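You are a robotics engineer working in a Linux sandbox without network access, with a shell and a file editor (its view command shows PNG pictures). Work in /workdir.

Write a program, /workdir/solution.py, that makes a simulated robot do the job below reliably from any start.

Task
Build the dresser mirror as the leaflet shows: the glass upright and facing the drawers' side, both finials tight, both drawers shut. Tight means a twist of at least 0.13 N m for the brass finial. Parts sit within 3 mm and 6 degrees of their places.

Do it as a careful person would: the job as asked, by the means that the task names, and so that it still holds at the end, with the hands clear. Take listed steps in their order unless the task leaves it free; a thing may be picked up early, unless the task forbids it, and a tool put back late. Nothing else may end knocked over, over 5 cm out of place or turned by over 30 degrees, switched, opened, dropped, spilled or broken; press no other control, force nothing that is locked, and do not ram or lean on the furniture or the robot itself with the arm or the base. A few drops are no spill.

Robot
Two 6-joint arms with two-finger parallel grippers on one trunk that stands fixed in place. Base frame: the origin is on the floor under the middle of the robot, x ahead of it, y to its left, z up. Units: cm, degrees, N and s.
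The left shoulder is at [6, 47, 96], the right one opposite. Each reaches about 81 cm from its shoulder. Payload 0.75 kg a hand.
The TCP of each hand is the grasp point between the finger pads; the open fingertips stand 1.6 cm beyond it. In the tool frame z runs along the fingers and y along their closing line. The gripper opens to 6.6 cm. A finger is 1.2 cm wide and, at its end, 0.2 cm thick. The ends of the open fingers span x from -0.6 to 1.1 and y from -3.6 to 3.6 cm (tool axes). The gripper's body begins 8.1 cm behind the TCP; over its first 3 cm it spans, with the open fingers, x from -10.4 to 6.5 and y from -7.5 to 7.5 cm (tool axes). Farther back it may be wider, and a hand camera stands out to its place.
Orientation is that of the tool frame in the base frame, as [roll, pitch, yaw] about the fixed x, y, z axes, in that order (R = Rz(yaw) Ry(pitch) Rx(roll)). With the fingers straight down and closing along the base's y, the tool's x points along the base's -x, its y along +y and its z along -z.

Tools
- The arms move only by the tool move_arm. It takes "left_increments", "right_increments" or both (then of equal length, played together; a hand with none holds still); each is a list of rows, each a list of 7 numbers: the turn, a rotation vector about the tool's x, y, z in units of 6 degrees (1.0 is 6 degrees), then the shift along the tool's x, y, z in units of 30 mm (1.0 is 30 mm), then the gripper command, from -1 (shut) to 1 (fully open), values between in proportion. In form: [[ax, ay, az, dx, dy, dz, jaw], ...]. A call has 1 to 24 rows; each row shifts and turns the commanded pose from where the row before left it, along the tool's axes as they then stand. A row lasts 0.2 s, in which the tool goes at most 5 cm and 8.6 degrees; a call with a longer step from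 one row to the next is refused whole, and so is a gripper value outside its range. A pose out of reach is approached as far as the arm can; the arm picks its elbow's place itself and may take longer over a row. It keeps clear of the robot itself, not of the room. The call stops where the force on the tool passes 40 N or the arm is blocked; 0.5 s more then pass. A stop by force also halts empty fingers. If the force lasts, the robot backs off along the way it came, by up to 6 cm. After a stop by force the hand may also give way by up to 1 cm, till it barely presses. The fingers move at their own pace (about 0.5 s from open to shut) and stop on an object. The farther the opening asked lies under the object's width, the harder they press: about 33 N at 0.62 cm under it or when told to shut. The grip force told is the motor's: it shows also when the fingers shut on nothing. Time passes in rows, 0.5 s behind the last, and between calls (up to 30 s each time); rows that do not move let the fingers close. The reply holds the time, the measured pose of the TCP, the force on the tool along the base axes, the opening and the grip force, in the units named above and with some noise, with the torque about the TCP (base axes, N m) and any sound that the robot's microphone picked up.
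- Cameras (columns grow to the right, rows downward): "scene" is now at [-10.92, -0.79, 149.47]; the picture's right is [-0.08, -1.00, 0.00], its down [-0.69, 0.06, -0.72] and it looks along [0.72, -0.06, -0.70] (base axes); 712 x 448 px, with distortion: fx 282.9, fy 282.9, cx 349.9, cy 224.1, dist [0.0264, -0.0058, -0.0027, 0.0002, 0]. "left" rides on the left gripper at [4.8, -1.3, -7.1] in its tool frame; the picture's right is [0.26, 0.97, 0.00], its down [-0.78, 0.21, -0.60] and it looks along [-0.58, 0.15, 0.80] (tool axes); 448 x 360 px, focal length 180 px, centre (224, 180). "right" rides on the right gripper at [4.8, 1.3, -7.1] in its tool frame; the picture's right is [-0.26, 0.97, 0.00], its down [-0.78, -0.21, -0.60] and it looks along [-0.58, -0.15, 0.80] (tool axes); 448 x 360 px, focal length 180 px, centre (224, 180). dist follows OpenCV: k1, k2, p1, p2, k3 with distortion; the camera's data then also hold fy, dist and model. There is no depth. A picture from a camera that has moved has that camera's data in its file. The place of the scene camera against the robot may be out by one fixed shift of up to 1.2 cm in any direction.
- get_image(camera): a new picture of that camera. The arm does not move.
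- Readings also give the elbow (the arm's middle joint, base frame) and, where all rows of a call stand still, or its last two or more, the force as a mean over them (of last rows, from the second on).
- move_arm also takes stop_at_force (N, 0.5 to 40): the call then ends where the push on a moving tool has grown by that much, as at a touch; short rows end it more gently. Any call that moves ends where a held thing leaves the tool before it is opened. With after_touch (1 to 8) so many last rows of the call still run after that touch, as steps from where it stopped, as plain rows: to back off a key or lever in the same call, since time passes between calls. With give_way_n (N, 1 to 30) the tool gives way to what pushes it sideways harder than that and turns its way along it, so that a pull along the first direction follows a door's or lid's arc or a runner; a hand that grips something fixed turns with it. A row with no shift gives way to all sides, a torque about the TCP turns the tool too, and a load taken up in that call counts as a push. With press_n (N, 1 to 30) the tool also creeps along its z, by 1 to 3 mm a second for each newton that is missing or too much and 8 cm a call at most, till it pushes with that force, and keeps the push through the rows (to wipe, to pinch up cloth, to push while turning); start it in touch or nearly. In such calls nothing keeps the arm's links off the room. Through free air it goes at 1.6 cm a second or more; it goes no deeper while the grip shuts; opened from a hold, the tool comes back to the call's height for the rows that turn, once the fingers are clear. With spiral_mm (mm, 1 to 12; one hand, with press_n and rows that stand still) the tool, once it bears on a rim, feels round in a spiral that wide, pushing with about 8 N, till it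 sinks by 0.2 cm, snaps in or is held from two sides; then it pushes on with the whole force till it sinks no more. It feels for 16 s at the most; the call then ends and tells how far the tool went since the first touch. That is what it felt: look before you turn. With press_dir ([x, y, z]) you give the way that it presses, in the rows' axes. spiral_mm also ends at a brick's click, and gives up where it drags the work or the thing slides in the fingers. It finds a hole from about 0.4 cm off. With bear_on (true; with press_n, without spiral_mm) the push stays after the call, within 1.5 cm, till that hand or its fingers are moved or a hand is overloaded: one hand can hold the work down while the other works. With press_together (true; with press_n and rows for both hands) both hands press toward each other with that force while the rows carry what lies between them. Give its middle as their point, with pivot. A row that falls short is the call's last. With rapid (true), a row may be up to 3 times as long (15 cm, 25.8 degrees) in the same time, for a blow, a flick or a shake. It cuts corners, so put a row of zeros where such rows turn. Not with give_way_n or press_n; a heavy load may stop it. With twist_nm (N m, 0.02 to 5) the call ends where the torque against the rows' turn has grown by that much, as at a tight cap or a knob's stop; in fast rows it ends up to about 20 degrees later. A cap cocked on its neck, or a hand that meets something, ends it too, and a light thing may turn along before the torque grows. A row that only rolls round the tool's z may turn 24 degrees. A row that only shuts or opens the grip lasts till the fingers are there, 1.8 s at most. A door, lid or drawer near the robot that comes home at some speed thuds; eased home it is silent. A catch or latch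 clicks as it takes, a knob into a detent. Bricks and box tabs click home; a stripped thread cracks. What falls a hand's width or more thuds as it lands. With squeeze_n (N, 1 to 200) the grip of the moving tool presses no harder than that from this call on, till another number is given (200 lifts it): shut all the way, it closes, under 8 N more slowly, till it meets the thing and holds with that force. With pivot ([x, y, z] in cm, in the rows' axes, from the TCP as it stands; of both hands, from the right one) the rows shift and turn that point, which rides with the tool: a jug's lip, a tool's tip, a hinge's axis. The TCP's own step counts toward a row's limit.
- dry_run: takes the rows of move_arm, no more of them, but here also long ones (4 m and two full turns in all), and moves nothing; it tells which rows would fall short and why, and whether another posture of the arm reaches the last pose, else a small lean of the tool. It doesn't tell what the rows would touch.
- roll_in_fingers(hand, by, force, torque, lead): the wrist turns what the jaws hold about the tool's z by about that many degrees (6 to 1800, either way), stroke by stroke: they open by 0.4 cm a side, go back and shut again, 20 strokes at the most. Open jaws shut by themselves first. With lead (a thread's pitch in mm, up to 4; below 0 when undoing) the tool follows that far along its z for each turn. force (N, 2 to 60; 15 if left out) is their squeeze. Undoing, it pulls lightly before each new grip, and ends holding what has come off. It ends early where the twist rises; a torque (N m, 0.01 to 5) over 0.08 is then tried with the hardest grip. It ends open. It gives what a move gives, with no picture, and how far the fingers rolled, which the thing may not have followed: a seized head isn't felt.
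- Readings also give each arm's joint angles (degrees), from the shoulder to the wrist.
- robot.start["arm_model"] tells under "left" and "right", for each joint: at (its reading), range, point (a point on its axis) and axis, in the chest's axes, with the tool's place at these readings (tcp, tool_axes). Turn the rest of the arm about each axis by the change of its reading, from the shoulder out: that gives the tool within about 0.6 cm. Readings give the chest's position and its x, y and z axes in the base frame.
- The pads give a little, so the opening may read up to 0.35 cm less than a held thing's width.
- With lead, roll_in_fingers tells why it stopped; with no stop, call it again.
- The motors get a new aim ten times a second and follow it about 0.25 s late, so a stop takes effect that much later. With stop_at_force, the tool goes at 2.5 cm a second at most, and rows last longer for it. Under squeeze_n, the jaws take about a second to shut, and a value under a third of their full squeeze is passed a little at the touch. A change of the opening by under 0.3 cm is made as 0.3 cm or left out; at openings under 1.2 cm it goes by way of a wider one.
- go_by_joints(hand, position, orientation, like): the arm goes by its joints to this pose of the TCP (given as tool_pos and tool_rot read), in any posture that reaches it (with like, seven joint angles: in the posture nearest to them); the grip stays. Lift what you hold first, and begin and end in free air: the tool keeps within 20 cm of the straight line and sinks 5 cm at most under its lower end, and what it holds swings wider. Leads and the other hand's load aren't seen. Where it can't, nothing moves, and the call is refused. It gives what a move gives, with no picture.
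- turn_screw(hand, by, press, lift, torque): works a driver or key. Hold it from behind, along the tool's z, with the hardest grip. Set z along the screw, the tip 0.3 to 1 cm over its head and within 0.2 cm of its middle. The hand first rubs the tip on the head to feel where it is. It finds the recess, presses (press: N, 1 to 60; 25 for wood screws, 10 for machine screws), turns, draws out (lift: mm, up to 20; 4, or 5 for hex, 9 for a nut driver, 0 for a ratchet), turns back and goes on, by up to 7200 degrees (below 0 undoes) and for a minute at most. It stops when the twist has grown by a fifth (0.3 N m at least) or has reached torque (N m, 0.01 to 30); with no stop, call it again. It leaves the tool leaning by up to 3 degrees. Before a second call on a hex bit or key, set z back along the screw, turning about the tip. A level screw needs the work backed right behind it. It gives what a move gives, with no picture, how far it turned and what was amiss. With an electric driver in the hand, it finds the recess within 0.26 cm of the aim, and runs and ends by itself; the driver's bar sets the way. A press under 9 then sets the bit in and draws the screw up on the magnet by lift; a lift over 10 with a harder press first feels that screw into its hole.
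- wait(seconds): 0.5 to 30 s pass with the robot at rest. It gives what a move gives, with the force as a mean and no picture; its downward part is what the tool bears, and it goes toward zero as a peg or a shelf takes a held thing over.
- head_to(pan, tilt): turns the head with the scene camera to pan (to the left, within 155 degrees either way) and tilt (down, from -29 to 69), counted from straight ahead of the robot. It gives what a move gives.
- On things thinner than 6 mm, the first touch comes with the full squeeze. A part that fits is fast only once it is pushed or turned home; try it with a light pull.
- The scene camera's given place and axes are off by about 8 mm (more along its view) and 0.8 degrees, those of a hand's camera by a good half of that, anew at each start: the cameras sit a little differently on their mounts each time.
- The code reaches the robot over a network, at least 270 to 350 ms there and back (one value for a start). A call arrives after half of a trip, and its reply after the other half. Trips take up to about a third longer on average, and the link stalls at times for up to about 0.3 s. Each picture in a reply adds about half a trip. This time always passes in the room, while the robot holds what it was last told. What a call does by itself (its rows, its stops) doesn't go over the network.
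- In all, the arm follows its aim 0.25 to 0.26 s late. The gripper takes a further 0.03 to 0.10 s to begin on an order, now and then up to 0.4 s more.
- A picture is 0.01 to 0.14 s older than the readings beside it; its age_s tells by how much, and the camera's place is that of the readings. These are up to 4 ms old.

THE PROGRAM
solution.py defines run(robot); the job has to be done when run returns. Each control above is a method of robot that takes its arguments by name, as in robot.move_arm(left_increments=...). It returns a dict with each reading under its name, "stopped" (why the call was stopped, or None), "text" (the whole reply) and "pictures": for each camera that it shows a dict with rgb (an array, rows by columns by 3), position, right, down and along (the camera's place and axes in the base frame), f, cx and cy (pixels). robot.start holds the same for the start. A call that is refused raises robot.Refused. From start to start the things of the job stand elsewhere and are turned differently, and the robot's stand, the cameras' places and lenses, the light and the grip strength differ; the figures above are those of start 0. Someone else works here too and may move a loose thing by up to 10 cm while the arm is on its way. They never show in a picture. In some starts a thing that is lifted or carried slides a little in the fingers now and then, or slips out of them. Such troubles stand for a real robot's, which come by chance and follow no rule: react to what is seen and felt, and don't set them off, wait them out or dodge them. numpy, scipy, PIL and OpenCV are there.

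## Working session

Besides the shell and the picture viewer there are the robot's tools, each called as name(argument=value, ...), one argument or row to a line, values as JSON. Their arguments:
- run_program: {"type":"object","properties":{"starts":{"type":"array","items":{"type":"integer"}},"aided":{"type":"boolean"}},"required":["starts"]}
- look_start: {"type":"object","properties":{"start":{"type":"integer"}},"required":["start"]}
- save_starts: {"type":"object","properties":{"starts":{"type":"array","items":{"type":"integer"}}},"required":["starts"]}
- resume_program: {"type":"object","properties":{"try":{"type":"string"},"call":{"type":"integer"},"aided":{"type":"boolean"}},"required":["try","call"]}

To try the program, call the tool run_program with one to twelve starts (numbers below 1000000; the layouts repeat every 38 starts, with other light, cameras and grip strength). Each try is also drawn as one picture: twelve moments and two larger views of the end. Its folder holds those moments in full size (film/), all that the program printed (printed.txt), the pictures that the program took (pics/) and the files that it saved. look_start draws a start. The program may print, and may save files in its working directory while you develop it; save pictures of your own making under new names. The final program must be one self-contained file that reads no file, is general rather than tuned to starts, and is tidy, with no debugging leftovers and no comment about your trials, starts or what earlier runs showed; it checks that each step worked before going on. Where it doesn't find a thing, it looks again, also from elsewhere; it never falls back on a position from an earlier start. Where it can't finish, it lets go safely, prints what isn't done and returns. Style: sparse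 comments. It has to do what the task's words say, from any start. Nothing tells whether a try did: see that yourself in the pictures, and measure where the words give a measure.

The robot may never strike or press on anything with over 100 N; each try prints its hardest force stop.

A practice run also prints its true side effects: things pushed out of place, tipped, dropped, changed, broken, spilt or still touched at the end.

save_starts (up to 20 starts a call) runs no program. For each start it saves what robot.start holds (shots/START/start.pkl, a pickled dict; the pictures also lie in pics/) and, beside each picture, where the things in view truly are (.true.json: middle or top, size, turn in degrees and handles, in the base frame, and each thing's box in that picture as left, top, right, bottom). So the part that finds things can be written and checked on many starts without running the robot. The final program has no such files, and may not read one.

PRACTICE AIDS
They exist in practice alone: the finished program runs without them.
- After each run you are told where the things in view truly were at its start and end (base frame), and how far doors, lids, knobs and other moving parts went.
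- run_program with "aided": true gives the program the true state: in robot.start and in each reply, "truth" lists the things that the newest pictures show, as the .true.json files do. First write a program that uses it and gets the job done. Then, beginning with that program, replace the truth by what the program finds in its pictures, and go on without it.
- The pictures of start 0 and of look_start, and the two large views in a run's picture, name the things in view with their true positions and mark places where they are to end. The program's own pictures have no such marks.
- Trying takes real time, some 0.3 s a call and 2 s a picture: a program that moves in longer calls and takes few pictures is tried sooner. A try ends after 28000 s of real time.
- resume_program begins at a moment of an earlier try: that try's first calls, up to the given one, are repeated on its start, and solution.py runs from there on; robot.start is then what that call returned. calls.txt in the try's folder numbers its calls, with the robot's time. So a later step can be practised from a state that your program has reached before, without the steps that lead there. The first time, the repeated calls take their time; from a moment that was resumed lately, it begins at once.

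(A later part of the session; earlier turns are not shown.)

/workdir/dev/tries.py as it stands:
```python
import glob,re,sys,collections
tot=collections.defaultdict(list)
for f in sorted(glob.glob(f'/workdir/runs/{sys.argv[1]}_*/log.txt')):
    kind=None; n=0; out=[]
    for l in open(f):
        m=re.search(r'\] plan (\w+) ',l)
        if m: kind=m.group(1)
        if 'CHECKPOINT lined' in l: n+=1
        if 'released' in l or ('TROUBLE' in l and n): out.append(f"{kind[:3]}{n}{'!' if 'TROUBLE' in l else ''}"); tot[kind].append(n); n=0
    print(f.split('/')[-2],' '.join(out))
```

```bash
cd /workdir/dev; cat lg; python3 tries.py 036; grep -n "TROUBLE\|CHECKPOINT step" ../runs/036_start66/log.txt | head -40
```

```text
#!/bin/sh
# lg run first last [exclude-regex]
awk -F'[][]' -v a=$2 -v b=$3 '$2>=a && $2<=b' /workdir/runs/$1/log.txt | grep -v "${4:- look \|  mv \|CHECKPOINT}" | cut -c1-${5:-200}
036_start57 upr1 upr1 mir1 rai1 fin1 fin1 dra1 dra1
036_start58 upr1 upr1 mir1 rai1 fin1 fin1 dra1 dra1
036_start60 upr1 upr1 mir1 rai1 fin1 fin1 dra1 dra1
036_start61 upr1 upr1 mir1 rai1 fin1 fin1 dra1 dra1
036_start62 upr1 upr1 mir1 rai1 fin1 fin1 dra1 dra1
036_start65 upr1 upr1 mir1 rai1 fin1 fin1 dra1 dra1
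036_start66 upr6 upr1 mir1 rai1 fin2 fin1 dra1 dra1
036_start67 upr1 upr1 mir1 rai1 fin1 fin1 dra1 dra1
036_start68 upr1 upr1 mir1 rai1 fin1 fin1 dra1 dra1
036_start70 upr1 upr1 mir1 rai1 fin1 fin1 dra1 dra1
036_start71 upr1 upr1 mir1 rai1 fin1 fin1 dra1 dra1
036_start72 upr1 upr1 upr1 mir2 rai1 fin1 fin1 dra1 dra1
3:[16] TROUBLE the project board is not in sight
4:[28] TROUBLE the project board is not in sight
5:[40] TROUBLE the project board is not in sight
6:[52] TROUBLE the project board is not in sight
7:[64] TROUBLE the project board is not in sight
8:[76] TROUBLE the project board is not in sight
9:[88] TROUBLE the project board is not in sight
10:[100] TROUBLE the project board is not in sight
11:[112] TROUBLE the project board is not in sight
12:[124] TROUBLE the project board is not in sight
13:[136] TROUBLE the project board is not in sight
14:[148] TROUBLE the project board is not in sight
15:[160] TROUBLE the project board is not in sight
43:[173] CHECKPOINT step None
328:[394] CHECKPOINT step None
380:[430] CHECKPOINT step None
452:[480] CHECKPOINT step None
492:[510] CHECKPOINT step None
607:[611] CHECKPOINT step None
700:[697] CHECKPOINT step None
755:[736] CHECKPOINT step None
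```

```bash
cd /workdir/dev; cat src/j_find.py
```

```text
# ---------------------------------------------------------------- finding things

def resting(kind, *turns):
    """The shape turned about x or y by so many degrees, set down on z = 0 with its middle over the origin."""
    shape, poses = SHAPES[kind], []
    for steps in turns:
        T = np.eye(4)
        for axis, degrees in zip((X, Y, X), steps):
            T = turn(axis, degrees * DEG) @ T
        middle = apply(T, (shape.low + shape.high) / 2)
        poses.append(shift(-middle[0], -middle[1], -apply(T, shape.corners)[:, 2].min()) @ T)
    return np.array(poses)


RESTS = {"plinth": np.eye(4)[None],
         "upright": resting("upright", (0, -90), (0, 90), (90, 0), (-90, 0)),
         "mirror": resting("mirror", (0, 0), (-90, 0), (90, 0)),
         "rail": resting("rail", (0, 0), (90, 0), (103, 0)),
         "drawer": resting("drawer", (0, 0), (182.5, 0), (0, 90, -2), (0, -90, -2), (-90, 0)),
         "finial": resting("finial", (0, -90), (0, 0))}
FIXTURES = {"mirror": [shift(*BLOCKS)],
            "upright": [shift(-15.85, y, 1.9) @ turn(Y, -90 * DEG) for y in (-5, -11)]}
RIMMED_BOARD = Shape(box(-37, 37, -16, 16, -1, 0, BOARD) + box(-45, 45, -20, 23, -1.1, -1, TABLE), 50)


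class Skin:
    """Points spread over what can be seen of a shape, with their normals and hues, and its edges from many sides."""

    def __init__(self, shape, count=260):
        rng, hits, edges, shots = np.random.default_rng(0), [], [], 60
        self.centre, radius = (shape.low + shape.high) / 2, norm(shape.high - shape.low) / 2
        blank = Picture(dict(rgb=np.zeros((128, 128, 3)), f=240, cx=64, cy=64, along=Z, right=X, position=0 * Z))
        turns = Rotation.random(shots, random_state=0).as_matrix()
        for R in turns:
            rays = np.column_stack([rng.uniform(-0.01, 0.01, (150, 2)), np.ones(150)]) @ R.T
            eye = self.centre - 100 * radius * R[:, 2]
            depth, material, normal, _ = cast([(shape, np.eye(4))], eye, rays)
            hits.append(np.column_stack([eye + depth[:, None] * rays, normal, HUE[material]])[material != NOTHING])
            outline = Outline(blank, pose(R, self.centre - 4 * radius * R[:, 2]), [(shape, np.eye(4))], 0)
            i = np.linspace(0, len(outline.points) - 1, 70).astype(int)
            length = np.sqrt(outline.clearness[i]) * len(outline.points) * radius / 40 / len(i)
            edges.append(np.column_stack([outline.points[i], outline.tangents[i], length]))
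        hits = rng.permutation(np.vstack(hits))
        self.area = 16 * radius ** 2 * len(hits) / (150 * shots) / count
        self.points, self.normals, self.hues = hits[:count, :3], hits[:count, 3:6], hits[:count, 6].astype(int)
        self.sides, self.edges = -turns[:, :, 2], np.array(edges)


SKINS = {kind: Skin(RIMMED_BOARD, 900) if kind == "board" else Skin(shape) for kind, shape in SHAPES.items()}
SKINS["leaflet"] = Skin(LEAFLET_SHAPE, 1200)


class Leftover:
    """The colours and edges in a picture that the known things do not account for."""

    def __init__(self, world, picture):
        self.picture, self.camera = picture, picture.camera.pose()
        uv = np.mgrid[1:picture.height + 1:3, 1:picture.width + 1:3][::-1]
        rays = picture.rays(self.camera, uv.reshape(2, -1).T)
        depth, material = cast(world.placed()[1], self.camera[:3, 3], rays)[:2]
        _, y, z = apply(inv(world.board.pose()), self.camera[:3, 3] + depth[:, None] * rays).T

        def enlarged(values):
            return np.kron(values.reshape(uv.shape[1:]), np.ones((3, 3), np.uint8))[:picture.height, :picture.width]

        def spread(mask, width):
            return cv2.dilate(enlarged(mask), np.ones((width, width))) > 0

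        self.depth = enlarged(depth)
        self.gain = picture.hues - 0.5
        self.gain[ANY] = 0
        # Highlights on the brass are white.
        self.gain[YELLOW] = ndimage.grey_closing(self.gain[YELLOW], 5)
        outside = world.board.known & (np.isin(material, (NOTHING, ROBOT)) | (y < -19.5))
        for hue in (RED, BUFF, YELLOW):
            self.gain[hue][spread(outside | (HUE[material] == hue), 4) & (self.gain[hue] > 0)] = 0
        self.bare_table = ~spread(outside | (material != TABLE) | (y > 30), 9)
        self.bare_plinth = ~spread((material != WOOD) | (np.abs(z - PLINTH_TOP) > 0.25), 5)
        bare = self.bare_table | self.bare_plinth | ~spread(material != BOARD, 9)
        self.edges = (np.array([cv2.dilate(m, np.ones((2, 2))) for m in picture.edge_maps]) - 0.4) * bare

    def score(self, skin, poses):
        """Pixels of the right hue or on an edge, less those that are not, which a shape would cover at each pose."""
        local, f = inv(self.camera) @ poses, self.picture.f

        def sight(points):
            depth = np.maximum(points[..., 2], 1)
            uv = points[..., :2] / depth[..., None] * f + self.picture.centre
            pixels = self.picture.pixels(uv)
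            seen = self.picture.contains(uv, 0) & (depth > 1) & (np.linalg.norm(points, axis=2) < self.depth[pixels] + 1)
            return pixels, seen * f / depth

        points, normals = apply(local, skin.points), skin.normals @ np.swapaxes(local[:, :3, :3], 1, 2)
        pixels, scale = sight(points)
        size = np.maximum(-np.einsum("nki,nki->nk", points, normals), 0) * scale ** 3 / f
        colour = 2 * skin.area * (size * self.gain[(skin.hues, *pixels)]).sum(1)
        edges = skin.edges[((inv(local)[:, :3, 3] - skin.centre) @ skin.sides.T).argmax(1)]
        points = apply(local, edges[..., :3])
        across = np.cross(points, edges[..., 3:6] @ np.swapaxes(local[:, :3, :3], 1, 2))
        direction = np.round(np.arctan2(across[..., 1], across[..., 0]) / math.pi * DIRECTIONS).astype(int) % DIRECTIONS
        pixels, scale = sight(points)
        return colour + 3 * (edges[..., 6] * scale * self.edges[(direction, *pixels)]).sum(1)

    def overlap(self, part):
        """Yellow pixels within a brass part's silhouette, the others within it, and the yellow ones round it."""
        eye, corners = self.camera[:3, 3], self.picture.project(self.camera, apply(part.pose(), part.corners))
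        low, high = np.clip([corners.min(0) - 5, corners.max(0) + 5], 0, (self.picture.width, self.picture.height))
        uv = np.mgrid[int(low[0]):int(high[0]), int(low[1]):int(high[1])].reshape(2, -1).T
        pixels = self.picture.pixels(uv)
        inside = cast([(part.shape, part.pose())], eye, self.picture.rays(self.camera, uv))[0] < self.depth[pixels].clip(0, 999) + 1
        yellow = self.gain[YELLOW][pixels] > 0
        return np.array([(inside & yellow).sum(), (inside & ~yellow).sum(), (~inside & yellow).sum()])


def climb(score, states, widths, rng, keep):
    """Hill climbing from the best of the states, not all in one place; returns them from the best down, with scores."""
    states = states[np.argsort(-score(states))[:20 * keep]]
    crowding = np.tril(np.linalg.norm(states[:, None, :2] - states[:, :2], axis=2) < 6).sum(1)
    states = states[crowding <= keep / 2][:keep]
    for scale in (1, 0.7, 0.5, 0.3, 0.2, 0.1):
        trials = states[:, None] + scale * np.asarray(widths) * rng.normal(size=(len(states), 14, len(widths)))
        trials[:, 0] = states
        scores = score(trials.reshape(-1, len(widths))).reshape(len(states), -1)
        states = trials[np.arange(len(states)), scores.argmax(1)]
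    order = np.argsort(-scores.max(1))
    return states[order], scores.max(1)[order]


def ground_poses(states):
    """Poses on a level from x, y, z and heading."""
    return shifts(states[..., :3]) @ spins(2, states[..., 3])


def find_board(world, picture):
    leftover, board = Leftover(world, picture), world.board
    states = world.rng.uniform((30, -40, BOARD_HEIGHT, -115 * DEG), (75, 40, BOARD_HEIGHT, -65 * DEG), (1500, 4))
    best = climb(lambda s: leftover.score(SKINS["board"], ground_poses(s)), states, (2, 3, 0, 0.06), world.rng, 12)[0][0]
    board.reset(None, ground_poses(best), spread6((1.2, 1.2, 0.3), (0.1, 0.1, 1.5)))
    board.known = True
    world.balance(picture)
    fit = world.fit(picture, [board])
    board.known = board in fit.support and fit.support[board].share > 0.6
    if not board.known:
        fit.undo()
    return board.known


def find_leaflet(world, picture):
    """The pose in the board's frame where the leaflet covers most white and least table, or None."""
    leftover, B = Leftover(world, picture), world.board.pose()
    bright = soft_step(((picture.smooth / world.white[picture.camera]).min(2) - 1.1) / 0.1)
    leftover.gain[GREY] = bright * picture.hues[GREY] * (leftover.depth < 1000) - picture.hues[BUFF] - 0.1

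    def score(s):
        behind_board = s[:, 1] - 21 * np.abs(np.sin(s[:, 3])) > 15
        return leftover.score(SKINS["leaflet"], B @ ground_poses(s)) * behind_board

    states = world.rng.uniform((-55, 17, -BOARD_THICKNESS, -0.5), (55, 40, -BOARD_THICKNESS, 0.5), (2000, 4))
    states, scores = climb(score, states, (3, 3, 0, 0.1), world.rng, 24)
    say('leaflet', states[0], scores[0])
    return ground_poses(states[0]) if scores[0] > 500 else None


def level(world, part, points):
    """Height in the board's frame of what bears the part at these places of that frame."""
    on_board = (np.abs(points[..., :2]) < (37, 16)).all(-1)
    height = np.where(on_board, 0, -BOARD_THICKNESS)
    if part.kind == "upright":
        height = np.where((np.abs(points[..., :2] - (-24, -8)) < 5.5).all(-1), REST_HEIGHT, height)
    if world.plinth.known:
        local = apply(inv(world.plinth.pose()) @ world.board.pose(), points[..., :3] * (1, 1, 0))
        height = np.where((np.abs(local[..., :2]) < (11.2, 5.2)).all(-1), PLINTH_TOP, height)
    return height


def grounded(world, part, states, rest):
    """Poses in the board's frame at these places and headings; from beside the board a part may lean on its edge."""
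    places = np.column_stack([states[:, :2], level(world, part, states)])
    poses = ground_poses(np.column_stack([places, states[:, 3]])) @ rest
    beyond = np.abs(places[:, :2]) - (37, 16)
    outward = np.eye(3)[beyond.argmax(1)] * np.sign(places)
    reach = np.einsum("nki,ni->nk", apply(poses, part.corners) - places[:, None], outward).max(1)
    leans = (0 < beyond.max(1)) & (beyond.max(1) < reach - 0.3) & (part.kind != "finial")
    hinges = shifts(places + outward * reach[:, None]) @ spins(2, np.arctan2(outward[:, 1], outward[:, 0]))
    return hinges @ spins(1, leans * BOARD_THICKNESS / np.maximum(reach + beyond.max(1), 1)) @ inv(hinges) @ poses


def likely_places(world, part, leftovers, rest, near):
    """A few distinct poses, in the board's frame, where the part at that rest covers what is left over."""
    skin, B, rng = SKINS[part.kind], world.board.pose(), world.rng
    hue = YELLOW if part.kind == "finial" else RED
    seeds = []
    for leftover in leftovers:
        edged, edges = leftover.edges.max(0) > 0.35, skin.edges[..., :3].reshape(-1, 3)
        clues = [(leftover.gain[hue] > 0.2, skin.points[skin.hues == hue], 1200, 8)]
        # The drawers have the table's colour, and the frame has the plinth's.
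        if part.kind == "drawer":
            clues.append((leftover.bare_table & edged, edges, 2400, 8))
        if part.kind in ("upright", "rail") and part.seen:
            clues.append((leftover.bare_plinth & edged, edges, 1200, 1))
        for mask, marks, count, raised in clues:
            if mask.any():
                C, yaw = inv(B) @ leftover.camera, rng.uniform(-math.pi, math.pi, count)
                rays = leftover.picture.rays(C, rng.choice(np.argwhere(mask)[:, ::-1], count))
                mark = (spins(2, yaw)[:, :3, :3] @ apply(rest, rng.choice(marks, count))[..., None])[..., 0]
                mark[::raised, 2] += PLINTH_TOP
                spots = C[:3, 3] + rays * ((mark[:, 2] - C[2, 3]) / np.minimum(rays[:, 2], -0.01))[:, None] - mark
                seeds.append(np.column_stack([spots, yaw]))
    states = np.vstack(seeds or [np.zeros((0, 4))])
    ok = (np.abs(states[:, :2] - (0, 2)) < (62, 22)).all(1)
    if near is not None:
        ok &= np.linalg.norm(states[:, :2] - apply(inv(B), near)[:2], axis=1) < 18
    if not ok.any():
        return []

    def score(s):
        poses = B @ grounded(world, part, s, rest)
        return sum(leftover.score(skin, poses) for leftover in leftovers)

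    size, distinct = norm(part.shape.high - part.shape.low), []
    states, scores = climb(score, states[ok], (0.3 + size / 25, 0.3 + size / 25, 0, 0.1 + 1.5 / size), rng, 70)
    for state in states[scores > max(0.25 * scores[0], 8)]:
        if all(norm(state[:2] - s[:2]) > 1 + size / 10 or abs(math.sin(state[3] - s[3])) > 0.4 for s in distinct):
            distinct.append(state)
    either_way = [s + (0, 0, 0, a) for s in distinct[:3] for a in (0, math.pi)[:1 + (part.kind != "rail")]]
    return grounded(world, part, np.array(either_way), rest) if distinct else []


def try_place(world, part, T, doubt, pictures):
    """Puts the part at T on the board and fits it to the pictures; returns their support for it."""
    middle = apply(T, part.centre)
    part.reset(world.board, T, doubt, inv(T) @ shift(*middle))
    part.known, supports = True, []
    for picture in pictures:
        supports += world.fit(picture, [part]).support.values()
    shares, amounts, merits = np.reshape(supports, (-1, 3)).T
    return Support(shares @ amounts / max(amounts.sum(), 1), amounts.sum(), merits.sum())


FLAT, ASKEW = spread6((0.4, 0.4, 0.03), (0.2, 0.2, 4)), spread6((0.5, 0.5, 0.5), (7, 7, 5))


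def find(world, part, pictures, near=None, share=0.6):
    """Searches pictures that were all taken from where the cameras are now."""
    part.known, saved, trials = False, world.belief.save(), []
    leftovers = [Leftover(world, picture) for picture in pictures]

    def consider(poses, doubt, enough=0.8):
        for T in poses:
            support = try_place(world, part, T, doubt, pictures)
            colour = sum(leftover.score(SKINS[part.kind], part.pose()[None])[0] for leftover in leftovers)
            merit, share = support.merit, support.share
            if part.kind == "finial":
                hit, wrong, missed = sum(leftover.overlap(part) for leftover in leftovers)
                merit, share = merit + 0.1 * (hit - wrong), max(share, hit / max(hit + wrong + missed, 1))
            world.belief.restore(saved)
            part.known = False
            trials.append((merit * (colour > 8 and support.amount > 15), share, T, doubt))
        trials.sort(key=lambda t: -t[0])
        return bool(trials) and trials[0][0] > 0 and trials[0][1] > enough

    seat = [] if part.seat is None else [inv(world.board.pose()) @ world.plinth.pose() @ part.seat]
    if not consider(FIXTURES.get(part.kind, []) + seat, FLAT, 0.68):
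        for i, rest in enumerate(RESTS[part.kind]):
            good = consider(likely_places(world, part, leftovers, rest, near), FLAT)
            if good and i == 0 and not part.seen:
                break
        else:
            consider([t[2] for t in trials[:3] if part.kind != "finial"], ASKEW)
    world.trials = trials
    if trials and trials[0][0] > 0 and trials[0][1] > share:
        try_place(world, part, *trials[0][2:], pictures)
        as_packed = not part.seen and any(trials[0][2] is T for T in FIXTURES.get(part.kind, []))
        part.examined = as_packed if part.kind == "upright" else near is not None
        part.seen, part.doubted = True, False
        if seat and trials[0][2] is seat[0]:
            part.attach(world.plinth)
            part.fitted = True
    return part.known


def find_in_hand(world, arm, picture):
    """Seeks a held part that has swung about the pads."""
    part, pinch, saved = arm.held, shift(*arm.grasp.pinch), world.belief.save()

    def swung(angle):
        world.belief.restore(saved)
        part.mean = pinch @ turn(Y, angle) @ inv(pinch) @ part.mean
        world.unsettle(part, 1.5)
        support = world.fit(picture, [part]).support.get(part)
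        return support.merit if support and support.share > 0.65 else 0

    angle = max(np.radians(np.arange(-90, 91, 10)), key=swung)
    say('  swung', angle / DEG, swung(angle))
    if not swung(angle):
        world.belief.restore(saved)
```

```bash
cd /workdir/dev; sed -n 1,44p ../runs/036_start66/log.txt | cut -c1-220; ls ../runs/036_start66/pics | head -20; cat src/i_world.py; cat off.py
```

```text
[3]   mv l 12 at [ 32.   49.2 108.7] miss [ 0.03 -0.03  0.05 -0.1  -0.01 -0.12] F [6.3, -0.3, 4.4] w 6.59
[6]   mv r 12 at [ 32.  -49.2 108.8] miss [-0.01  0.07  0.13  0.2  -0.02 -0.17] F [6.1, 1.1, 3.2] w 6.59
[16] TROUBLE the project board is not in sight
[28] TROUBLE the project board is not in sight
[40] TROUBLE the project board is not in sight
[52] TROUBLE the project board is not in sight
[64] TROUBLE the project board is not in sight
[76] TROUBLE the project board is not in sight
[88] TROUBLE the project board is not in sight
[100] TROUBLE the project board is not in sight
[112] TROUBLE the project board is not in sight
[124] TROUBLE the project board is not in sight
[136] TROUBLE the project board is not in sight
[148] TROUBLE the project board is not in sight
[160] TROUBLE the project board is not in sight
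[164] leaflet [-28.35  26.19  -0.9    0.34] 8668.013762476323
[164] find plinth True [(102, 0.89), (77, 0.71), (73, 0.81)] [49.71 10.13 78.21]  pli err[-2.3  0.1  0.4] t0 0.9s
[164] find mirror True [(100, 0.91)] [ 56.01 -14.98  82.  ]  mir err[-2.5  0.   0. ] t0 0.2s
[164] find upright True [(86, 0.86), (74, 0.83)] [40.31 34.69 76.8 ]  upr err[-2.2  0.3  0. ] t90 0.3s
[164] find upright True [(71, 0.81), (0, 0.8)] [34.35 34.68 76.81]  upr err[-2.1  0.3  0. ] t90 0.2s
[164] find rail True [(101, 0.98), (48, 0.61)] [ 47.01 -14.83  76.71]  rai err[-2.5  0.2  0. ] t0 0.5s
[165]   mv l 15 at [40.6 32.3 95.4] miss [ 0.08  0.06  0.07 -0.   -0.08  0.14] F [1.7, 0.2, 3.6] w 6.59
[166] look left boa:0.94/318 pli:0.99/39 upr:0.98/162 upr:1.00/176  pli err[-0.9 -0.2  0.5] t0
[167]   mv r 13 at [ 42.7 -19.4  93. ] miss [ 0.16  0.05  0.13 -0.1  -0.43  0.  ] F [-4.3, -3.1, 0.9] w 6.59
[168] look right boa:0.84/278 pli:0.95/102 mir:0.90/272 rai:0.97/230  pli err[0.  0.6 0.4] t0
[169]   mv l 3 at [42.7 32.5 95.2] miss [ 0.01 -0.03 -0.11  0.14  0.27 -0.05] F [-8.1, 0.7, -2.1] w 6.59
[170]   mv r 4 at [ 43.9 -18.9  92.7] miss [-0.01  0.   -0.06  0.07  0.13 -0.  ] F [-9.0, -2.1, 0.1] w 6.59
[171] look head boa:0.85/577 
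[172] look left boa:0.78/385 
[173] look right boa:0.71/353 
[173] find plinth True [(237, 0.93), (175, 0.75), (57, 0.4)] [52.14 10.58 78.23]  pli err[0.1 0.6 0.4] t0 1.9s
[173] find mirror True [(265, 0.89)] [ 58.76 -14.49  82.02]  mir err[0.3 0.5 0. ] t0 0.3s
[173] find upright True [(227, 0.95), (153, 0.93)] [36.48 34.95 76.84]  upr err[-0.   0.6  0. ] t90 0.4s
[173] find upright True [(153, 0.92), (0, 0.94)] [42.48 34.99 76.84]  upr err[-0.   0.6  0. ] t90 0.4s
[173] find rail True [(296, 0.97), (194, 0.63), (122, 0.61)] [ 49.68 -14.47  76.73]  rai err[0.2 0.5 0. ] t0 1.3s
[173] find drawer True [(177, 0.94), (144, 0.8), (135, 0.52)] [59.2  28.81 76.68]  dra err[ 0.   0.7 -0. ] t0 2.4s
[173] find drawer False [(281, 0.74), (171, 0.6), (168, 0.59)] [0.   3.25 1.74]  11.2s
[173] find finial False [(57, 0.81), (42, 0.8), (29, 0.68)] [0.   0.   1.85]  1.2s
[173] find finial False [(58, 0.82), (43, 0.77), (26, 0.68)] [0.   0.   1.85]  1.3s
[173] find drawer True [(286, 0.82), (171, 0.62), (169, 0.58)] [ 31.14 -10.    76.8 ]  dra err[0.1 0.5 0.1] t0 12.7s
[173] find finial True [(59, 0.81), (42, 0.78), (29, 0.68)] [38.51 -3.39 76.14]  fin err[0.2 0.5 0. ] t90 1.3s
[173] find finial True [(45, 0.77), (40, 0.76), (27, 0.69)] [44.34 -4.64 76.13]  fin err[0.1 0.6 0. ] t90 2.4s
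[173] CHECKPOINT step None
[173] slide [0.04 5.03 0.   0.  ] [10.5 -8.5  0.   0. ] ['drawer', 'finial', 'finial'] [('left', np.int64(0), 22)]
000_left.json
000_left.png
000_right.json
000_right.png
000_scene.json
000_scene.png
001_left.json
001_left.png
004_right.json
004_right.png
010_scene.json
010_scene.png
012_scene.json
012_scene.png
014_scene.json
014_scene.png
016_scene.json
016_scene.png
018_scene.json
018_scene.png
# ---------------------------------------------------------------- the scene

TABLE_SPAN = (-82, 77, -20.4, 60, -4, -BOARD_THICKNESS)
TABLE_SHAPE = Shape(box(*TABLE_SPAN, TABLE), 50)
LEAFLET_SHAPE = Shape([Solid(*[[(x, z / 2 + y, z) for x, y in ((-21, 0), (21, 0), (21, 1), (-21, 1))]
                               for z in (0, 26.5)], PAPER)], 1)
LEAFLET_BOXES = boxes([(-22.5, 22.5, -1.5, 20, 0, 9), (-22.5, 22.5, 3, 20, 9, 28)])
BOARD_HEIGHT = 74.9
# How a fitted part can move: its play, the height about which it turns, and the way in which it is free.
PLAY = {"upright": (spread6((0.04, 0.04, 0.04), (0.12, 0.12, 1.2)), 0, []),
        "mirror": (spread6((0.15, 0.08, 0.06), (3, 0.2, 0.4)), PIN_Z, [3]),
        "rail": (spread6((0.09, 0.09, 0.05), (0.5, 0.2, 0.4)), 0, []),
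        "finial": (spread6((0.08, 0.08, 0.15), 0.7), 0, [2]),
        "drawer": (spread6((0.1, 0.4, 0.06), (1, 0.5, 1)), 0, [1])}


class Part(Frame):
    def __init__(self, belief, kind):
        super().__init__(belief, None, np.eye(4), np.zeros(6))
        self.kind, self.shape, self.boxes = kind, SHAPES[kind], boxes_of(SHAPES[kind])
        self.centre = (self.shape.low + self.shape.high) / 2
        self.corners = np.array(list(itertools.product(*zip(self.shape.low, self.shape.high))))
        self.known = self.seen = self.examined = self.doubted = self.fitted = self.done = False
        self.seat, self.attempts = None, 0
        self.failures = np.zeros((2, len(GRASPS[kind].tool) if kind in GRASPS else 0))

    def middle(self):
        return apply(self.pose(), self.centre)

    def hull(self, margin=0.0):
        return moved(self.pose(), self.boxes, margin)

    def landmarks(self):
        return apply(self.pose(), [s.centre for s in self.shape.solids])


class World:
    """The robot's readings and pictures, and all that follows from them."""

    def __init__(self, robot):
        self.robot, self.belief, self.rng = robot, Belief(), np.random.default_rng(0)
        self.arms = [Arm(self, name) for name in SIDES]
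        self.head = Frame(self.belief, None, np.eye(4), spread6((0.7, 0.7, 1.0), 0.7))
        self.head_told = np.eye(4)
        self.board, self.leaflet = Part(self.belief, "board"), None
        kinds = ["plinth", "mirror", "upright", "upright", "rail", "drawer", "drawer", "finial", "finial"]
        self.parts = [Part(self.belief, kind) for kind in kinds]
        self.plinth, self.mirror, self.rail = self.parts[0], self.parts[1], self.parts[4]
        self.white = {}
        for arm in self.arms:
            arm.take_reading(robot.start)

    def call(self, name, **arguments):
        reply = getattr(self.robot, name)(**arguments)
        for arm in self.arms:
            if arm.name + "_tool_pos" in reply:
                arm.take_reading(reply)
        return reply

    def of_kind(self, kind):
        return [p for p in self.parts if p.kind == kind]

    def known(self):
        return [p for p in [self.board] + self.parts if p.known]

    def other(self, arm):
        return self.arms[arm is self.arms[0]]

    def obstacles(self, arm=None, but=()):
        """Boxes of the furniture and the parts; given an arm, without what it holds and with the other arm."""
        groups = [PLATFORM] + [p.hull() for p in self.parts if p.seen and p not in but and not (arm and p is arm.held)]
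        if self.board.known:
            groups += [self.board.hull(), moved(self.board.pose(), boxes(TABLE_SPAN))]
        if self.leaflet is not None:
            groups.append(moved(self.board.pose() @ self.leaflet, LEAFLET_BOXES))
        if arm:
            other = self.other(arm)
            groups.append(moved(np.eye(4), other.hull(other.angles()), 1.5))
        return joined(groups)

    def placed(self, without=None):
        """All that pictures can show: the frames, and beside them their shapes with poses."""
        pairs = [(p, (p.shape, p.pose())) for p in self.known()]
        if self.board.known:
            pairs.append((None, (TABLE_SHAPE, self.board.pose())))
        if self.leaflet is not None:
            pairs.append((None, (LEAFLET_SHAPE, self.board.pose() @ self.leaflet)))
        for arm in self.arms:
            if arm is not without:
                frames = links(arm.side, arm.angles())
                pairs += [(None, (HAND_SHAPE, frames[6])), (None, (FOREARM_SHAPE, frames[3]))]
                for s, finger in arm.fingers.items():
                    T = frames[6] @ finger.mean
                    pairs += [(finger, (FINGERS[s], T)), (None, (KNUCKLES[s], T))]
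        return tuple(map(list, zip(*pairs)))

    def shoot(self, arm=None):
        """A new picture from that arm's camera, or from the head's."""
        name = arm.name if arm else "scene"
        picture = Picture(self.call("get_image", camera=name)["pictures"][name])
        picture.camera = arm.camera if arm else self.head
        if not arm:
            self.head.mean = picture.told @ inv(self.head_told) @ self.head.mean
            self.head_told = picture.told
        self.balance(picture)
        return picture

    def balance(self, picture):
        """Sorts the picture's colours, with the board as the measure of grey."""
        C = picture.camera.pose()
        uv = np.mgrid[6:picture.width:12, 6:picture.height:12].reshape(2, -1).T
        material = cast(self.placed()[1], C[:3, 3], picture.rays(C, uv))[1]
        colours = picture.smooth[picture.pixels(uv[material == BOARD])]
        white = self.white.get(picture.camera, np.array([101.0, 105.0, 95.0]))
        tint = np.log((colours + 4) / white)
        colours = colours[np.ptp(tint, axis=1) < 0.25]
        if len(colours) >= 30:
            white = self.white[picture.camera] = np.median(colours, axis=0)
        picture.sort_colours(white)

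    def fit(self, picture, frames):
        return Fit(picture, picture.camera, self.placed, frames)

    def holder(self, part):
        return next((arm for arm in self.arms if arm.held is part), None)

    def unsettle(self, part, scale):
        """Allows for the ways in which the part may have moved."""
        if self.holder(part):
            pinch = inv(part.mean) @ shift(*self.holder(part).grasp.pinch)
            part.loosen(scale * spread6((0.25, 0.05, 0.25), (1, 3, 1)), pinch)
        elif part.fitted:
            play, pivot, free = PLAY[part.kind]
            axes, keep = shift(z=pivot), np.isin(range(6), free)
            offset = gap(np.eye(4), inv(part.seat @ axes) @ part.mean @ axes) * keep
            part.mean = part.seat @ axes @ nudged(np.eye(4), offset) @ inv(axes)
            part.loosen(play * np.where(keep, scale, max(scale, 1)), axes, keep)
        else:
            level_axes = inv(part.pose()) @ shift(*part.middle())
            part.loosen(scale * spread6((0.3, 0.3, 0.01), (0.05, 0.05, 10 / norm(part.shape.high - part.centre))), level_axes)

    def fit_all(self, picture):
        frames, support = self.known(), collections.defaultdict(lambda: Support(1, 0, 0))
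        while True:
            fit = self.fit(picture, frames)
            poor = [f for f, s in fit.support.items() if s.share < 0.5]
            if not poor:
                support.update(fit.support)
                return support
            fit.undo()
            worst = min(poor, key=lambda f: fit.support[f].share)
            frames.remove(worst)
            support[worst] = fit.support[worst]

    def absorb(self, picture):
        """Updates the belief from all known parts in the picture; returns how well it bears out each.

        A part that fits badly may have moved. If the board fits badly, the arm with the camera was misjudged.
        """
        before, support = self.belief.save(), self.fit_all(picture)
        suspects = [self.board] if picture.camera is not self.head and support[self.board].amount > 150 else []
        for part in suspects + sorted(self.parts, key=lambda p: -support[p].amount):
            prior = before
            for scale in (1, 3):
                if support[part].share > 0.8 or support[part].amount < 25:
                    break
                after = self.belief.save()
                self.belief.restore(prior)
                if part is self.board:
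                    picture.camera.parent.loosen(0.3 * scale)
                else:
                    self.unsettle(part, scale)
                loosened, trial = self.belief.save(), self.fit_all(picture)
                needed = max(support[part].share + 0.08, 0.75 if part is self.plinth else 0.62)
                if trial[part].share > needed and trial[part].merit > support[part].merit:
                    before, support = loosened, trial
                else:
                    self.belief.restore(after)
        return support


from lib import *
def boot(g):
    load(g); exec(open('/workdir/dev/hooks.py').read().replace("LOG=open('log.txt','w')","LOG=sys.stdout"),g)
    class Rb: start=None
    g['world_at']=lambda run,n: g['restore'](g['Builder'],Rb(),pickle.load(open(f'/workdir/runs/{run}/ck{n:04d}.pkl','rb')))
    def look_at(run,n,which='after'):
        import cv2
        d=pickle.load(open(f'/workdir/runs/{run}/l{n:04d}.pkl','rb')); w=g['restore'](g['Builder'],Rb(),pickle.loads(d[which])); T=d['told']
        p=g['Picture'](dict(rgb=cv2.imdecode(d['png'],1),f=d['f'],cx=d['centre'][0]+.5,cy=d['centre'][1]+.5,along=T[:3,2],right=T[:3,0],position=T[:3,3]))
        for a in w.arms:
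            for s,f in a.fingers.items(): f.mean=g['shift'](y=s*a.opening/2)
        p.camera=w.belief.nodes[d['camera']]; w.balance(p); p.d=d; return w,p
    g['look_at']=look_at
```

```bash
cd /workdir/dev; cat src/m_skills.py
```

```text
# ---------------------------------------------------------------- looking, taking and laying down

SURVEY_SPOTS = [((-17, -1), (19, -1)), ((-22, 9), (24, -9)), ((-3, 0), (30, 8)), ((-35, -5), (42, -5))]


class Handler(World):
    def go(self, arm, q):
        arm.follow(arm.paced(route(arm, q, self.obstacles(arm))))
        arm.adrift = np.abs(q - arm.angles()).max() > 1.5 * DEG

    def has_room(self, arm, T):
        """Whether the arm reaches a tool pose with room round its links and the hand's body."""
        q = inverse(arm.side, T)
        if np.isnan(q).any() or (q < LOWER).any() or (q > UPPER).any():
            return False
        poses, halves = arm_boxes(arm.side, q, 0)
        return clearance((poses[-BULKY:], halves[-BULKY:]), self.obstacles(arm)) > -0.4

    def angles_for(self, arm, T):
        if not self.has_room(arm, T):
            raise Trouble(f"the {arm.name} arm lacks reach or room")
        return inverse(arm.side, T)

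    def go_to_pose(self, arm, T):
        self.go(arm, self.angles_for(arm, T))

    def withdraw(self, arm):
        if travel(arm.angles(), REST) > 6:
            self.go(arm, REST)

    def approach(self, arm, T, direction, stroke=1.6, gain=0.8):
        """Returns whether the hand has got there unhindered."""
        q = self.angles_for(arm, T)
        arm.approach(q, direction, stroke)
        free = norm(gap(arm.pose(), T)[:3]) < 1.1
        arm.learn(q, gain * free)
        return free

    def look(self, arm=None):
        """Takes a picture in and marks the parts that it does not bear out."""
        for hand in self.arms:
            if hand.held and not hand.holds():
                raise Trouble(f"the {hand.held.kind} has slipped from the fingers")
            if hand.held:
                self.unsettle(hand.held, 0.1)
        picture = self.shoot(arm)
        picture.support = self.absorb(picture)
        for part, support in picture.support.items():
            if support.amount > 25 and not 0.45 < support.share < 0.65:
                part.doubted = support.share < 0.5
        return picture

    def sits_well(self, arm):
        """Looks whether the held part lies between the pads about as planned."""
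        part, grasp = arm.held, arm.grasp
        picture = self.look(arm)
        if picture.support[part].share < 0.55:
            find_in_hand(self, arm, picture)
            return False
        off = apply(part.mean @ grasp.tool, grasp.pinch) - grasp.pinch
        say('  sits', np.round(off, 2), picture.support[part])
        return part.kind != "finial" or norm(off) < 0.7

    def watch(self, arm, points, distance, slope=65, unlike=(), along=None):
        """Brings an empty hand's camera to bear on the points."""
        arm.jaw = FULL_OPENING
        self.go(arm, viewpoint(arm, np.array(points), distance, self.obstacles(arm), slope, unlike, along))

    def nearest_arm(self, point):
        return self.arms[int(point[1] < 0)]

    def find_board(self):
        """Finds the board by the head's camera, and sets the hands' cameras by it and the large parts."""
        for arm in self.arms:
            self.fit(self.shoot(arm), list(arm.fingers.values()))
            self.withdraw(arm)
        for pan, tilt in ((0, 46), (20, 46), (-20, 46), (0, 35), (0, 58)):
            self.call("head_to", pan=pan, tilt=tilt)
            picture = self.shoot()
            if find_board(self, picture):
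                break
        else:
            raise Trouble("the project board is not in sight")
        self.leaflet = None
        self.leaflet = find_leaflet(self, picture)
        large = {p: p.seen for p in self.parts if not p.known and p.kind not in ("drawer", "finial")}
        for part in large:
            find(self, part, [picture], share=0.68)
        for arm, spot in zip(self.arms, SURVEY_SPOTS[0]):
            self.watch(arm, self.patch(*spot), 27, 75)
            self.look(arm)
        for part, seen in large.items():
            part.known, part.seen = False, seen

    def patch(self, x, y):
        return apply(self.board.pose(), [(x + a, y + b, 2) for a in (-8, 8) for b in (-6, 6)])

    def survey(self):
        """Finds all parts that are not known: first round where they were last, then from new places each round."""
        last = [apply(inv(self.board.pose()), p.middle())[:2] for p in self.parts if p.seen and not p.known]
        for spots in [(spot, spot) for spot in last] + SURVEY_SPOTS:
            missing = [p for p in self.parts if not p.known]
            if not missing:
                return
            viewers = []
            for arm, spot in zip(self.arms, spots):
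                points = self.patch(*spot)
                if spots[0] is spots[1] and arm is not self.nearest_arm(points.mean(0)):
                    self.withdraw(arm)
                else:
                    viewers.append((arm, points))
            for arm, points in viewers:
                self.watch(arm, points, 27, 75)
            pictures = [self.look()] + [self.look(arm) for arm, _ in viewers]
            for share, part in itertools.product((0.84, 0.68), missing):
                if not part.known:
                    find(self, part, pictures, share=share)

    def confirm(self, arm, part):
        """Makes sure by the hand's camera that a part still lies as planned; returns the picture."""
        before, middle = part.pose(), part.middle()
        picture = self.look(arm)
        if picture.support[part].share < 0.58 and not part.fitted:
            find(self, part, [picture], middle)
        turned = gap(before, part.pose())[3:]
        if not part.known or norm(part.middle() - middle) > 1.5 or norm(turned) > 20 * DEG:
            raise Trouble(f"the {part.kind} is not where it was")
        return picture

    def examine(self, part):
        """Seeks a part anew from near by; how a finial lies cannot be told from afar."""
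        arm = self.nearest_arm(part.middle())
        self.withdraw(self.other(arm))
        self.watch(arm, part.landmarks(), 13, 65)
        self.unsettle(part, 3)
        if not find(self, part, [self.look(arm)], part.middle()):
            raise Trouble(f"the {part.kind} is not where it was")

    def find_groove(self, part):
        """Looks at an upright from all round, to tell which way it is rolled."""
        arm, merits = self.nearest_arm(part.middle()), np.zeros(4)
        rolls, doubt = spins(2, np.arange(4) * math.pi / 2), spread6(0.15, 1)
        self.withdraw(self.other(arm))
        for angle, slope in ((90, 35), (180, 65), (-90, 35)):
            points = apply(part.pose(), np.outer((GROOVE_END, UPRIGHT_LENGTH), Z))
            self.watch(arm, points, 15, slope, along=heading(points[1] - points[0]) + angle * DEG)
            picture, saved = self.confirm(arm, part), self.belief.save()
            for k, T in enumerate(inv(self.board.pose()) @ part.pose() @ rolls):
                support = try_place(self, part, T, doubt, [picture])
                merits[k] += support.merit - 0.3 * support.amount
                self.belief.restore(saved)
            say('  groove', merits)
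        part.turn_over(part.pose() @ rolls[merits.argmax()])
        part.loosen(doubt)
        part.examined = True

    def reach_for(self, arm, part, grasp, stand_off, near):
        """Brings the open fingers round the part, checking by sight on the way."""
        def tool(back):
            return part.pose() @ grasp.pick @ shift(z=-back)

        def error(back):
            return apply(inv(tool(back)) @ arm.pose(), grasp.pinch) - grasp.pinch

        tolerance = np.array([0.12 if part is self.plinth else 0.25, (grasp.opening - grasp.width) / 8, 0.35])
        self.withdraw(self.other(arm))
        arm.jaw = grasp.opening
        easy = np.isfinite(strain(inverse(arm.side, tool(stand_off)))) and self.has_room(arm, tool(stand_off))
        self.go_to_pose(arm, tool(stand_off if easy else near))
        self.confirm(arm, part)
        for attempt in range(5):
            self.approach(arm, tool(near), tool(0)[:3, 2], gain=2 / (attempt + 2.3))
            if not attempt:
                self.confirm(arm, part)
            if norm(error(near) / tolerance) < 1:
                break
        say('  near', np.round(error(near), 2))
        arm.follow(arm.line(tool(0), 0.5, start=tool(near)), keep_lead=True)
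        say('  reached', np.round(error(0), 2))
        if part is self.plinth:
            # A finger that stands on the mortise's rim is rubbed across until it drops in.
            for a, b in ((0, -0.45), (-0.45, 0.45)):
                if error(0)[2] < -0.25:
                    arm.follow(arm.line(tool(0) @ shift(b), 0.15, start=tool(0) @ shift(a)))
                    say('  rubbed', np.round(error(0), 2))
        elif norm(error(0) / (0.35, 2 * tolerance[1], 0.35)) > 1:
            arm.learn(inverse(arm.side, tool(0)), 0.8)
            self.approach(arm, tool(0), tool(0)[:3, 2], 2.5)

    def take(self, arm, part, g):
        grasp = nth(GRASPS[part.kind], g)
        stand_off, near = (3.2, 1.3) if part is self.plinth else (STAND_OFF, 2.2)
        attempt = self.arms.index(arm), g
        part.failures[attempt] += 1
        self.reach_for(arm, part, grasp, stand_off, near)
        arm.set_jaw(0)
        if grasp.width == LENGTHWISE:
            # Taken lengthwise, a finial turns or slides between the pads, so it is only laid down nearer.
            grasp, part.examined = grasp._replace(width=np.clip(arm.opening, 2.2, LENGTHWISE)), False
        lean = norm(gap(grasp.tool, grasp.pick)[3:])
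        if not -0.6 < arm.opening - grasp.width < 0.3 + 3 * lean or arm.opening < 0.12:
            self.let_go(arm, grasp.opening, near)
            self.unsettle(part, 1)
            part.doubted = part is not self.plinth
            raise Trouble(f"the fingers missed the {part.kind}")
        part.failures[attempt] -= 1
        # The pads square the part up and centre it between them.
        actual, closing = inv(part.pose()) @ arm.pose(), grasp.tool[:3, 1]
        pinch = apply(actual, grasp.pinch)
        pinch -= closing * ((pinch - apply(grasp.tool, grasp.pinch)) @ closing)
        swing = np.cross(actual[:3, 1], closing)
        at_pinch = pose(rot(swing / np.sinc(norm(swing) / math.pi)) @ actual[:3, :3], pinch)
        part.reset(arm.joints, shift(*grasp.pinch) @ inv(at_pinch), spread6((0.15, 0.06, 0.15), (1.5, 2.5, 1.2)), at_pinch)
        arm.held, arm.grasp, part.fitted = part, grasp, False

    def let_go(self, arm, opening, back=STAND_OFF):
        arm.held = None
        arm.set_jaw(opening)
        for way in (back, back / 2):
            T = arm.pose() @ shift(z=-way)
            if np.isfinite(inverse(arm.side, T)).all():
                return arm.follow(arm.line(T))

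    def come_to_rest(self, part, doubt=FLAT):
        """Takes the part to lie flat below where it is."""
        T, rests = inv(self.board.pose()) @ part.pose(), RESTS[part.kind]
        rest = rests[(rests[:, 2, :3] @ T[2, :3]).argmax()]
        middle, R = apply(T, part.centre), T[:3, :3] @ rest[:3, :3].T
        height = 0 if part is self.plinth else level(self, part, middle)
        T = ground_poses(np.array([*middle[:2], height, math.atan2(R[1, 0] - R[0, 1], R[0, 0] + R[1, 1])])) @ rest
        part.reset(self.board, T, doubt, inv(T) @ shift(*apply(T, part.centre)))

    def lay_down(self, arm, T):
        part, on_board = arm.held, inv(self.board.pose()) @ T

        def tool(height):
            return shift(z=height) @ self.board.pose() @ on_board @ inv(part.mean)

        self.go_to_pose(arm, tool(LIFT))
        self.look(arm)
        self.approach(arm, tool(0.7), -Z)
        arm.follow(arm.line(tool(-0.05), 0.2, start=tool(0.7)), keep_lead=True)
        if not arm.holds():
            raise Trouble(f"the {part.kind} has slipped from the fingers")
        self.come_to_rest(part)
        self.let_go(arm, arm.grasp.opening)
        self.look(arm)

    def put_away(self, arm):
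        """Lays the held part down at the nearest spot that suits the grasp."""
        part, opening = arm.held, np.array([arm.grasp.opening])
        for count in (300, 1500):
            spots = free_spots(self, part, count=count)
            costs = grasp_costs(arm, inv(part.mean)[None], opening, lowered(spots), self.obstacles(but=[part]))[:, 0]
            if np.isfinite(costs).any():
                return self.lay_down(arm, spots[(costs + np.linalg.norm(spots[:, :3, 3] - part.middle(), axis=1) / 25).argmin()])
        raise Trouble(f"there is no room to lay the {part.kind} down")

    def set_down(self, arm):
        """Last resort: lowers the held part until it meets something, and lets go there."""
        part, start = arm.held, arm.pose()
        drops = np.arange(0.5, 40, 0.5)
        room = clearance(moved(shifts(np.outer(drops, -Z)) @ part.pose(), part.boxes), self.obstacles(but=[part]))
        with contextlib.suppress(Trouble):
            arm.follow(arm.line(shift(z=-drops[np.argmax(room < 0)]) @ start, 0.5))
        self.come_to_rest(part, ASKEW)
        part.doubted = True
        self.let_go(arm, arm.grasp.opening)

    def lift(self, arm):
        """Raises the held part; a mirror that binds between its blocks is rocked free. Returns whether it rose."""
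        picked = last = arm.pose()
        if arm.held is not self.mirror:
            arm.follow(arm.line(shift(z=LIFT) @ picked))
            return True
        sway, height = np.zeros(3), LIFT / 2
        for _ in range(8):
            goal = shift(*sway + height * Z) @ picked
            arm.follow(arm.line(goal, 0.3, start=last))
            last, lag = goal, picked[:3, 3] + height * Z - arm.pose()[:3, 3]
            say('  lag', height, np.round(lag, 2))
            if lag[2] > 0.7:
                across = self.mirror.pose()[:3, 1]
                sway = np.clip(-1.25 * sway, -1.3, 1.3) if sway.any() else 0.7 * across * np.sign(lag @ across)
            elif height < LIFT:
                height += LIFT / 4
            else:
                return True
        return False

    def bring(self, part, ways, keep_off=()):
        """Picks a part up, with a change of grasp if need be; returns the arm and the way that it can go."""
        for _ in range(4):
            if part.kind == "finial" and not part.examined:
                self.examine(part)
            if part.kind == "upright" and not part.examined:
                self.find_groove(part)
            arm, g, T, target = plan_carry(self, part, ways, keep_off)
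            part.turn_over(T)
            self.take(arm, part, g)
            picked, any_way = arm.pose(), part.kind == "finial" and not part.examined
            if not (self.lift(arm) and (any_way or self.sits_well(arm))):
                arm.follow(arm.line(shift(z=0.2) @ picked, 0.6))
                self.come_to_rest(part, ASKEW)
                part.doubted = True
                part.failures[self.arms.index(arm), g] += 1
                self.let_go(arm, arm.grasp.opening)
                raise Trouble(f"the {part.kind} does not come up well in the fingers")
            if isinstance(target, int):
                return arm, target
            self.lay_down(arm, target)
            if keep_off:
                return None
        raise Trouble(f"the {part.kind} cannot be taken the right way")
```

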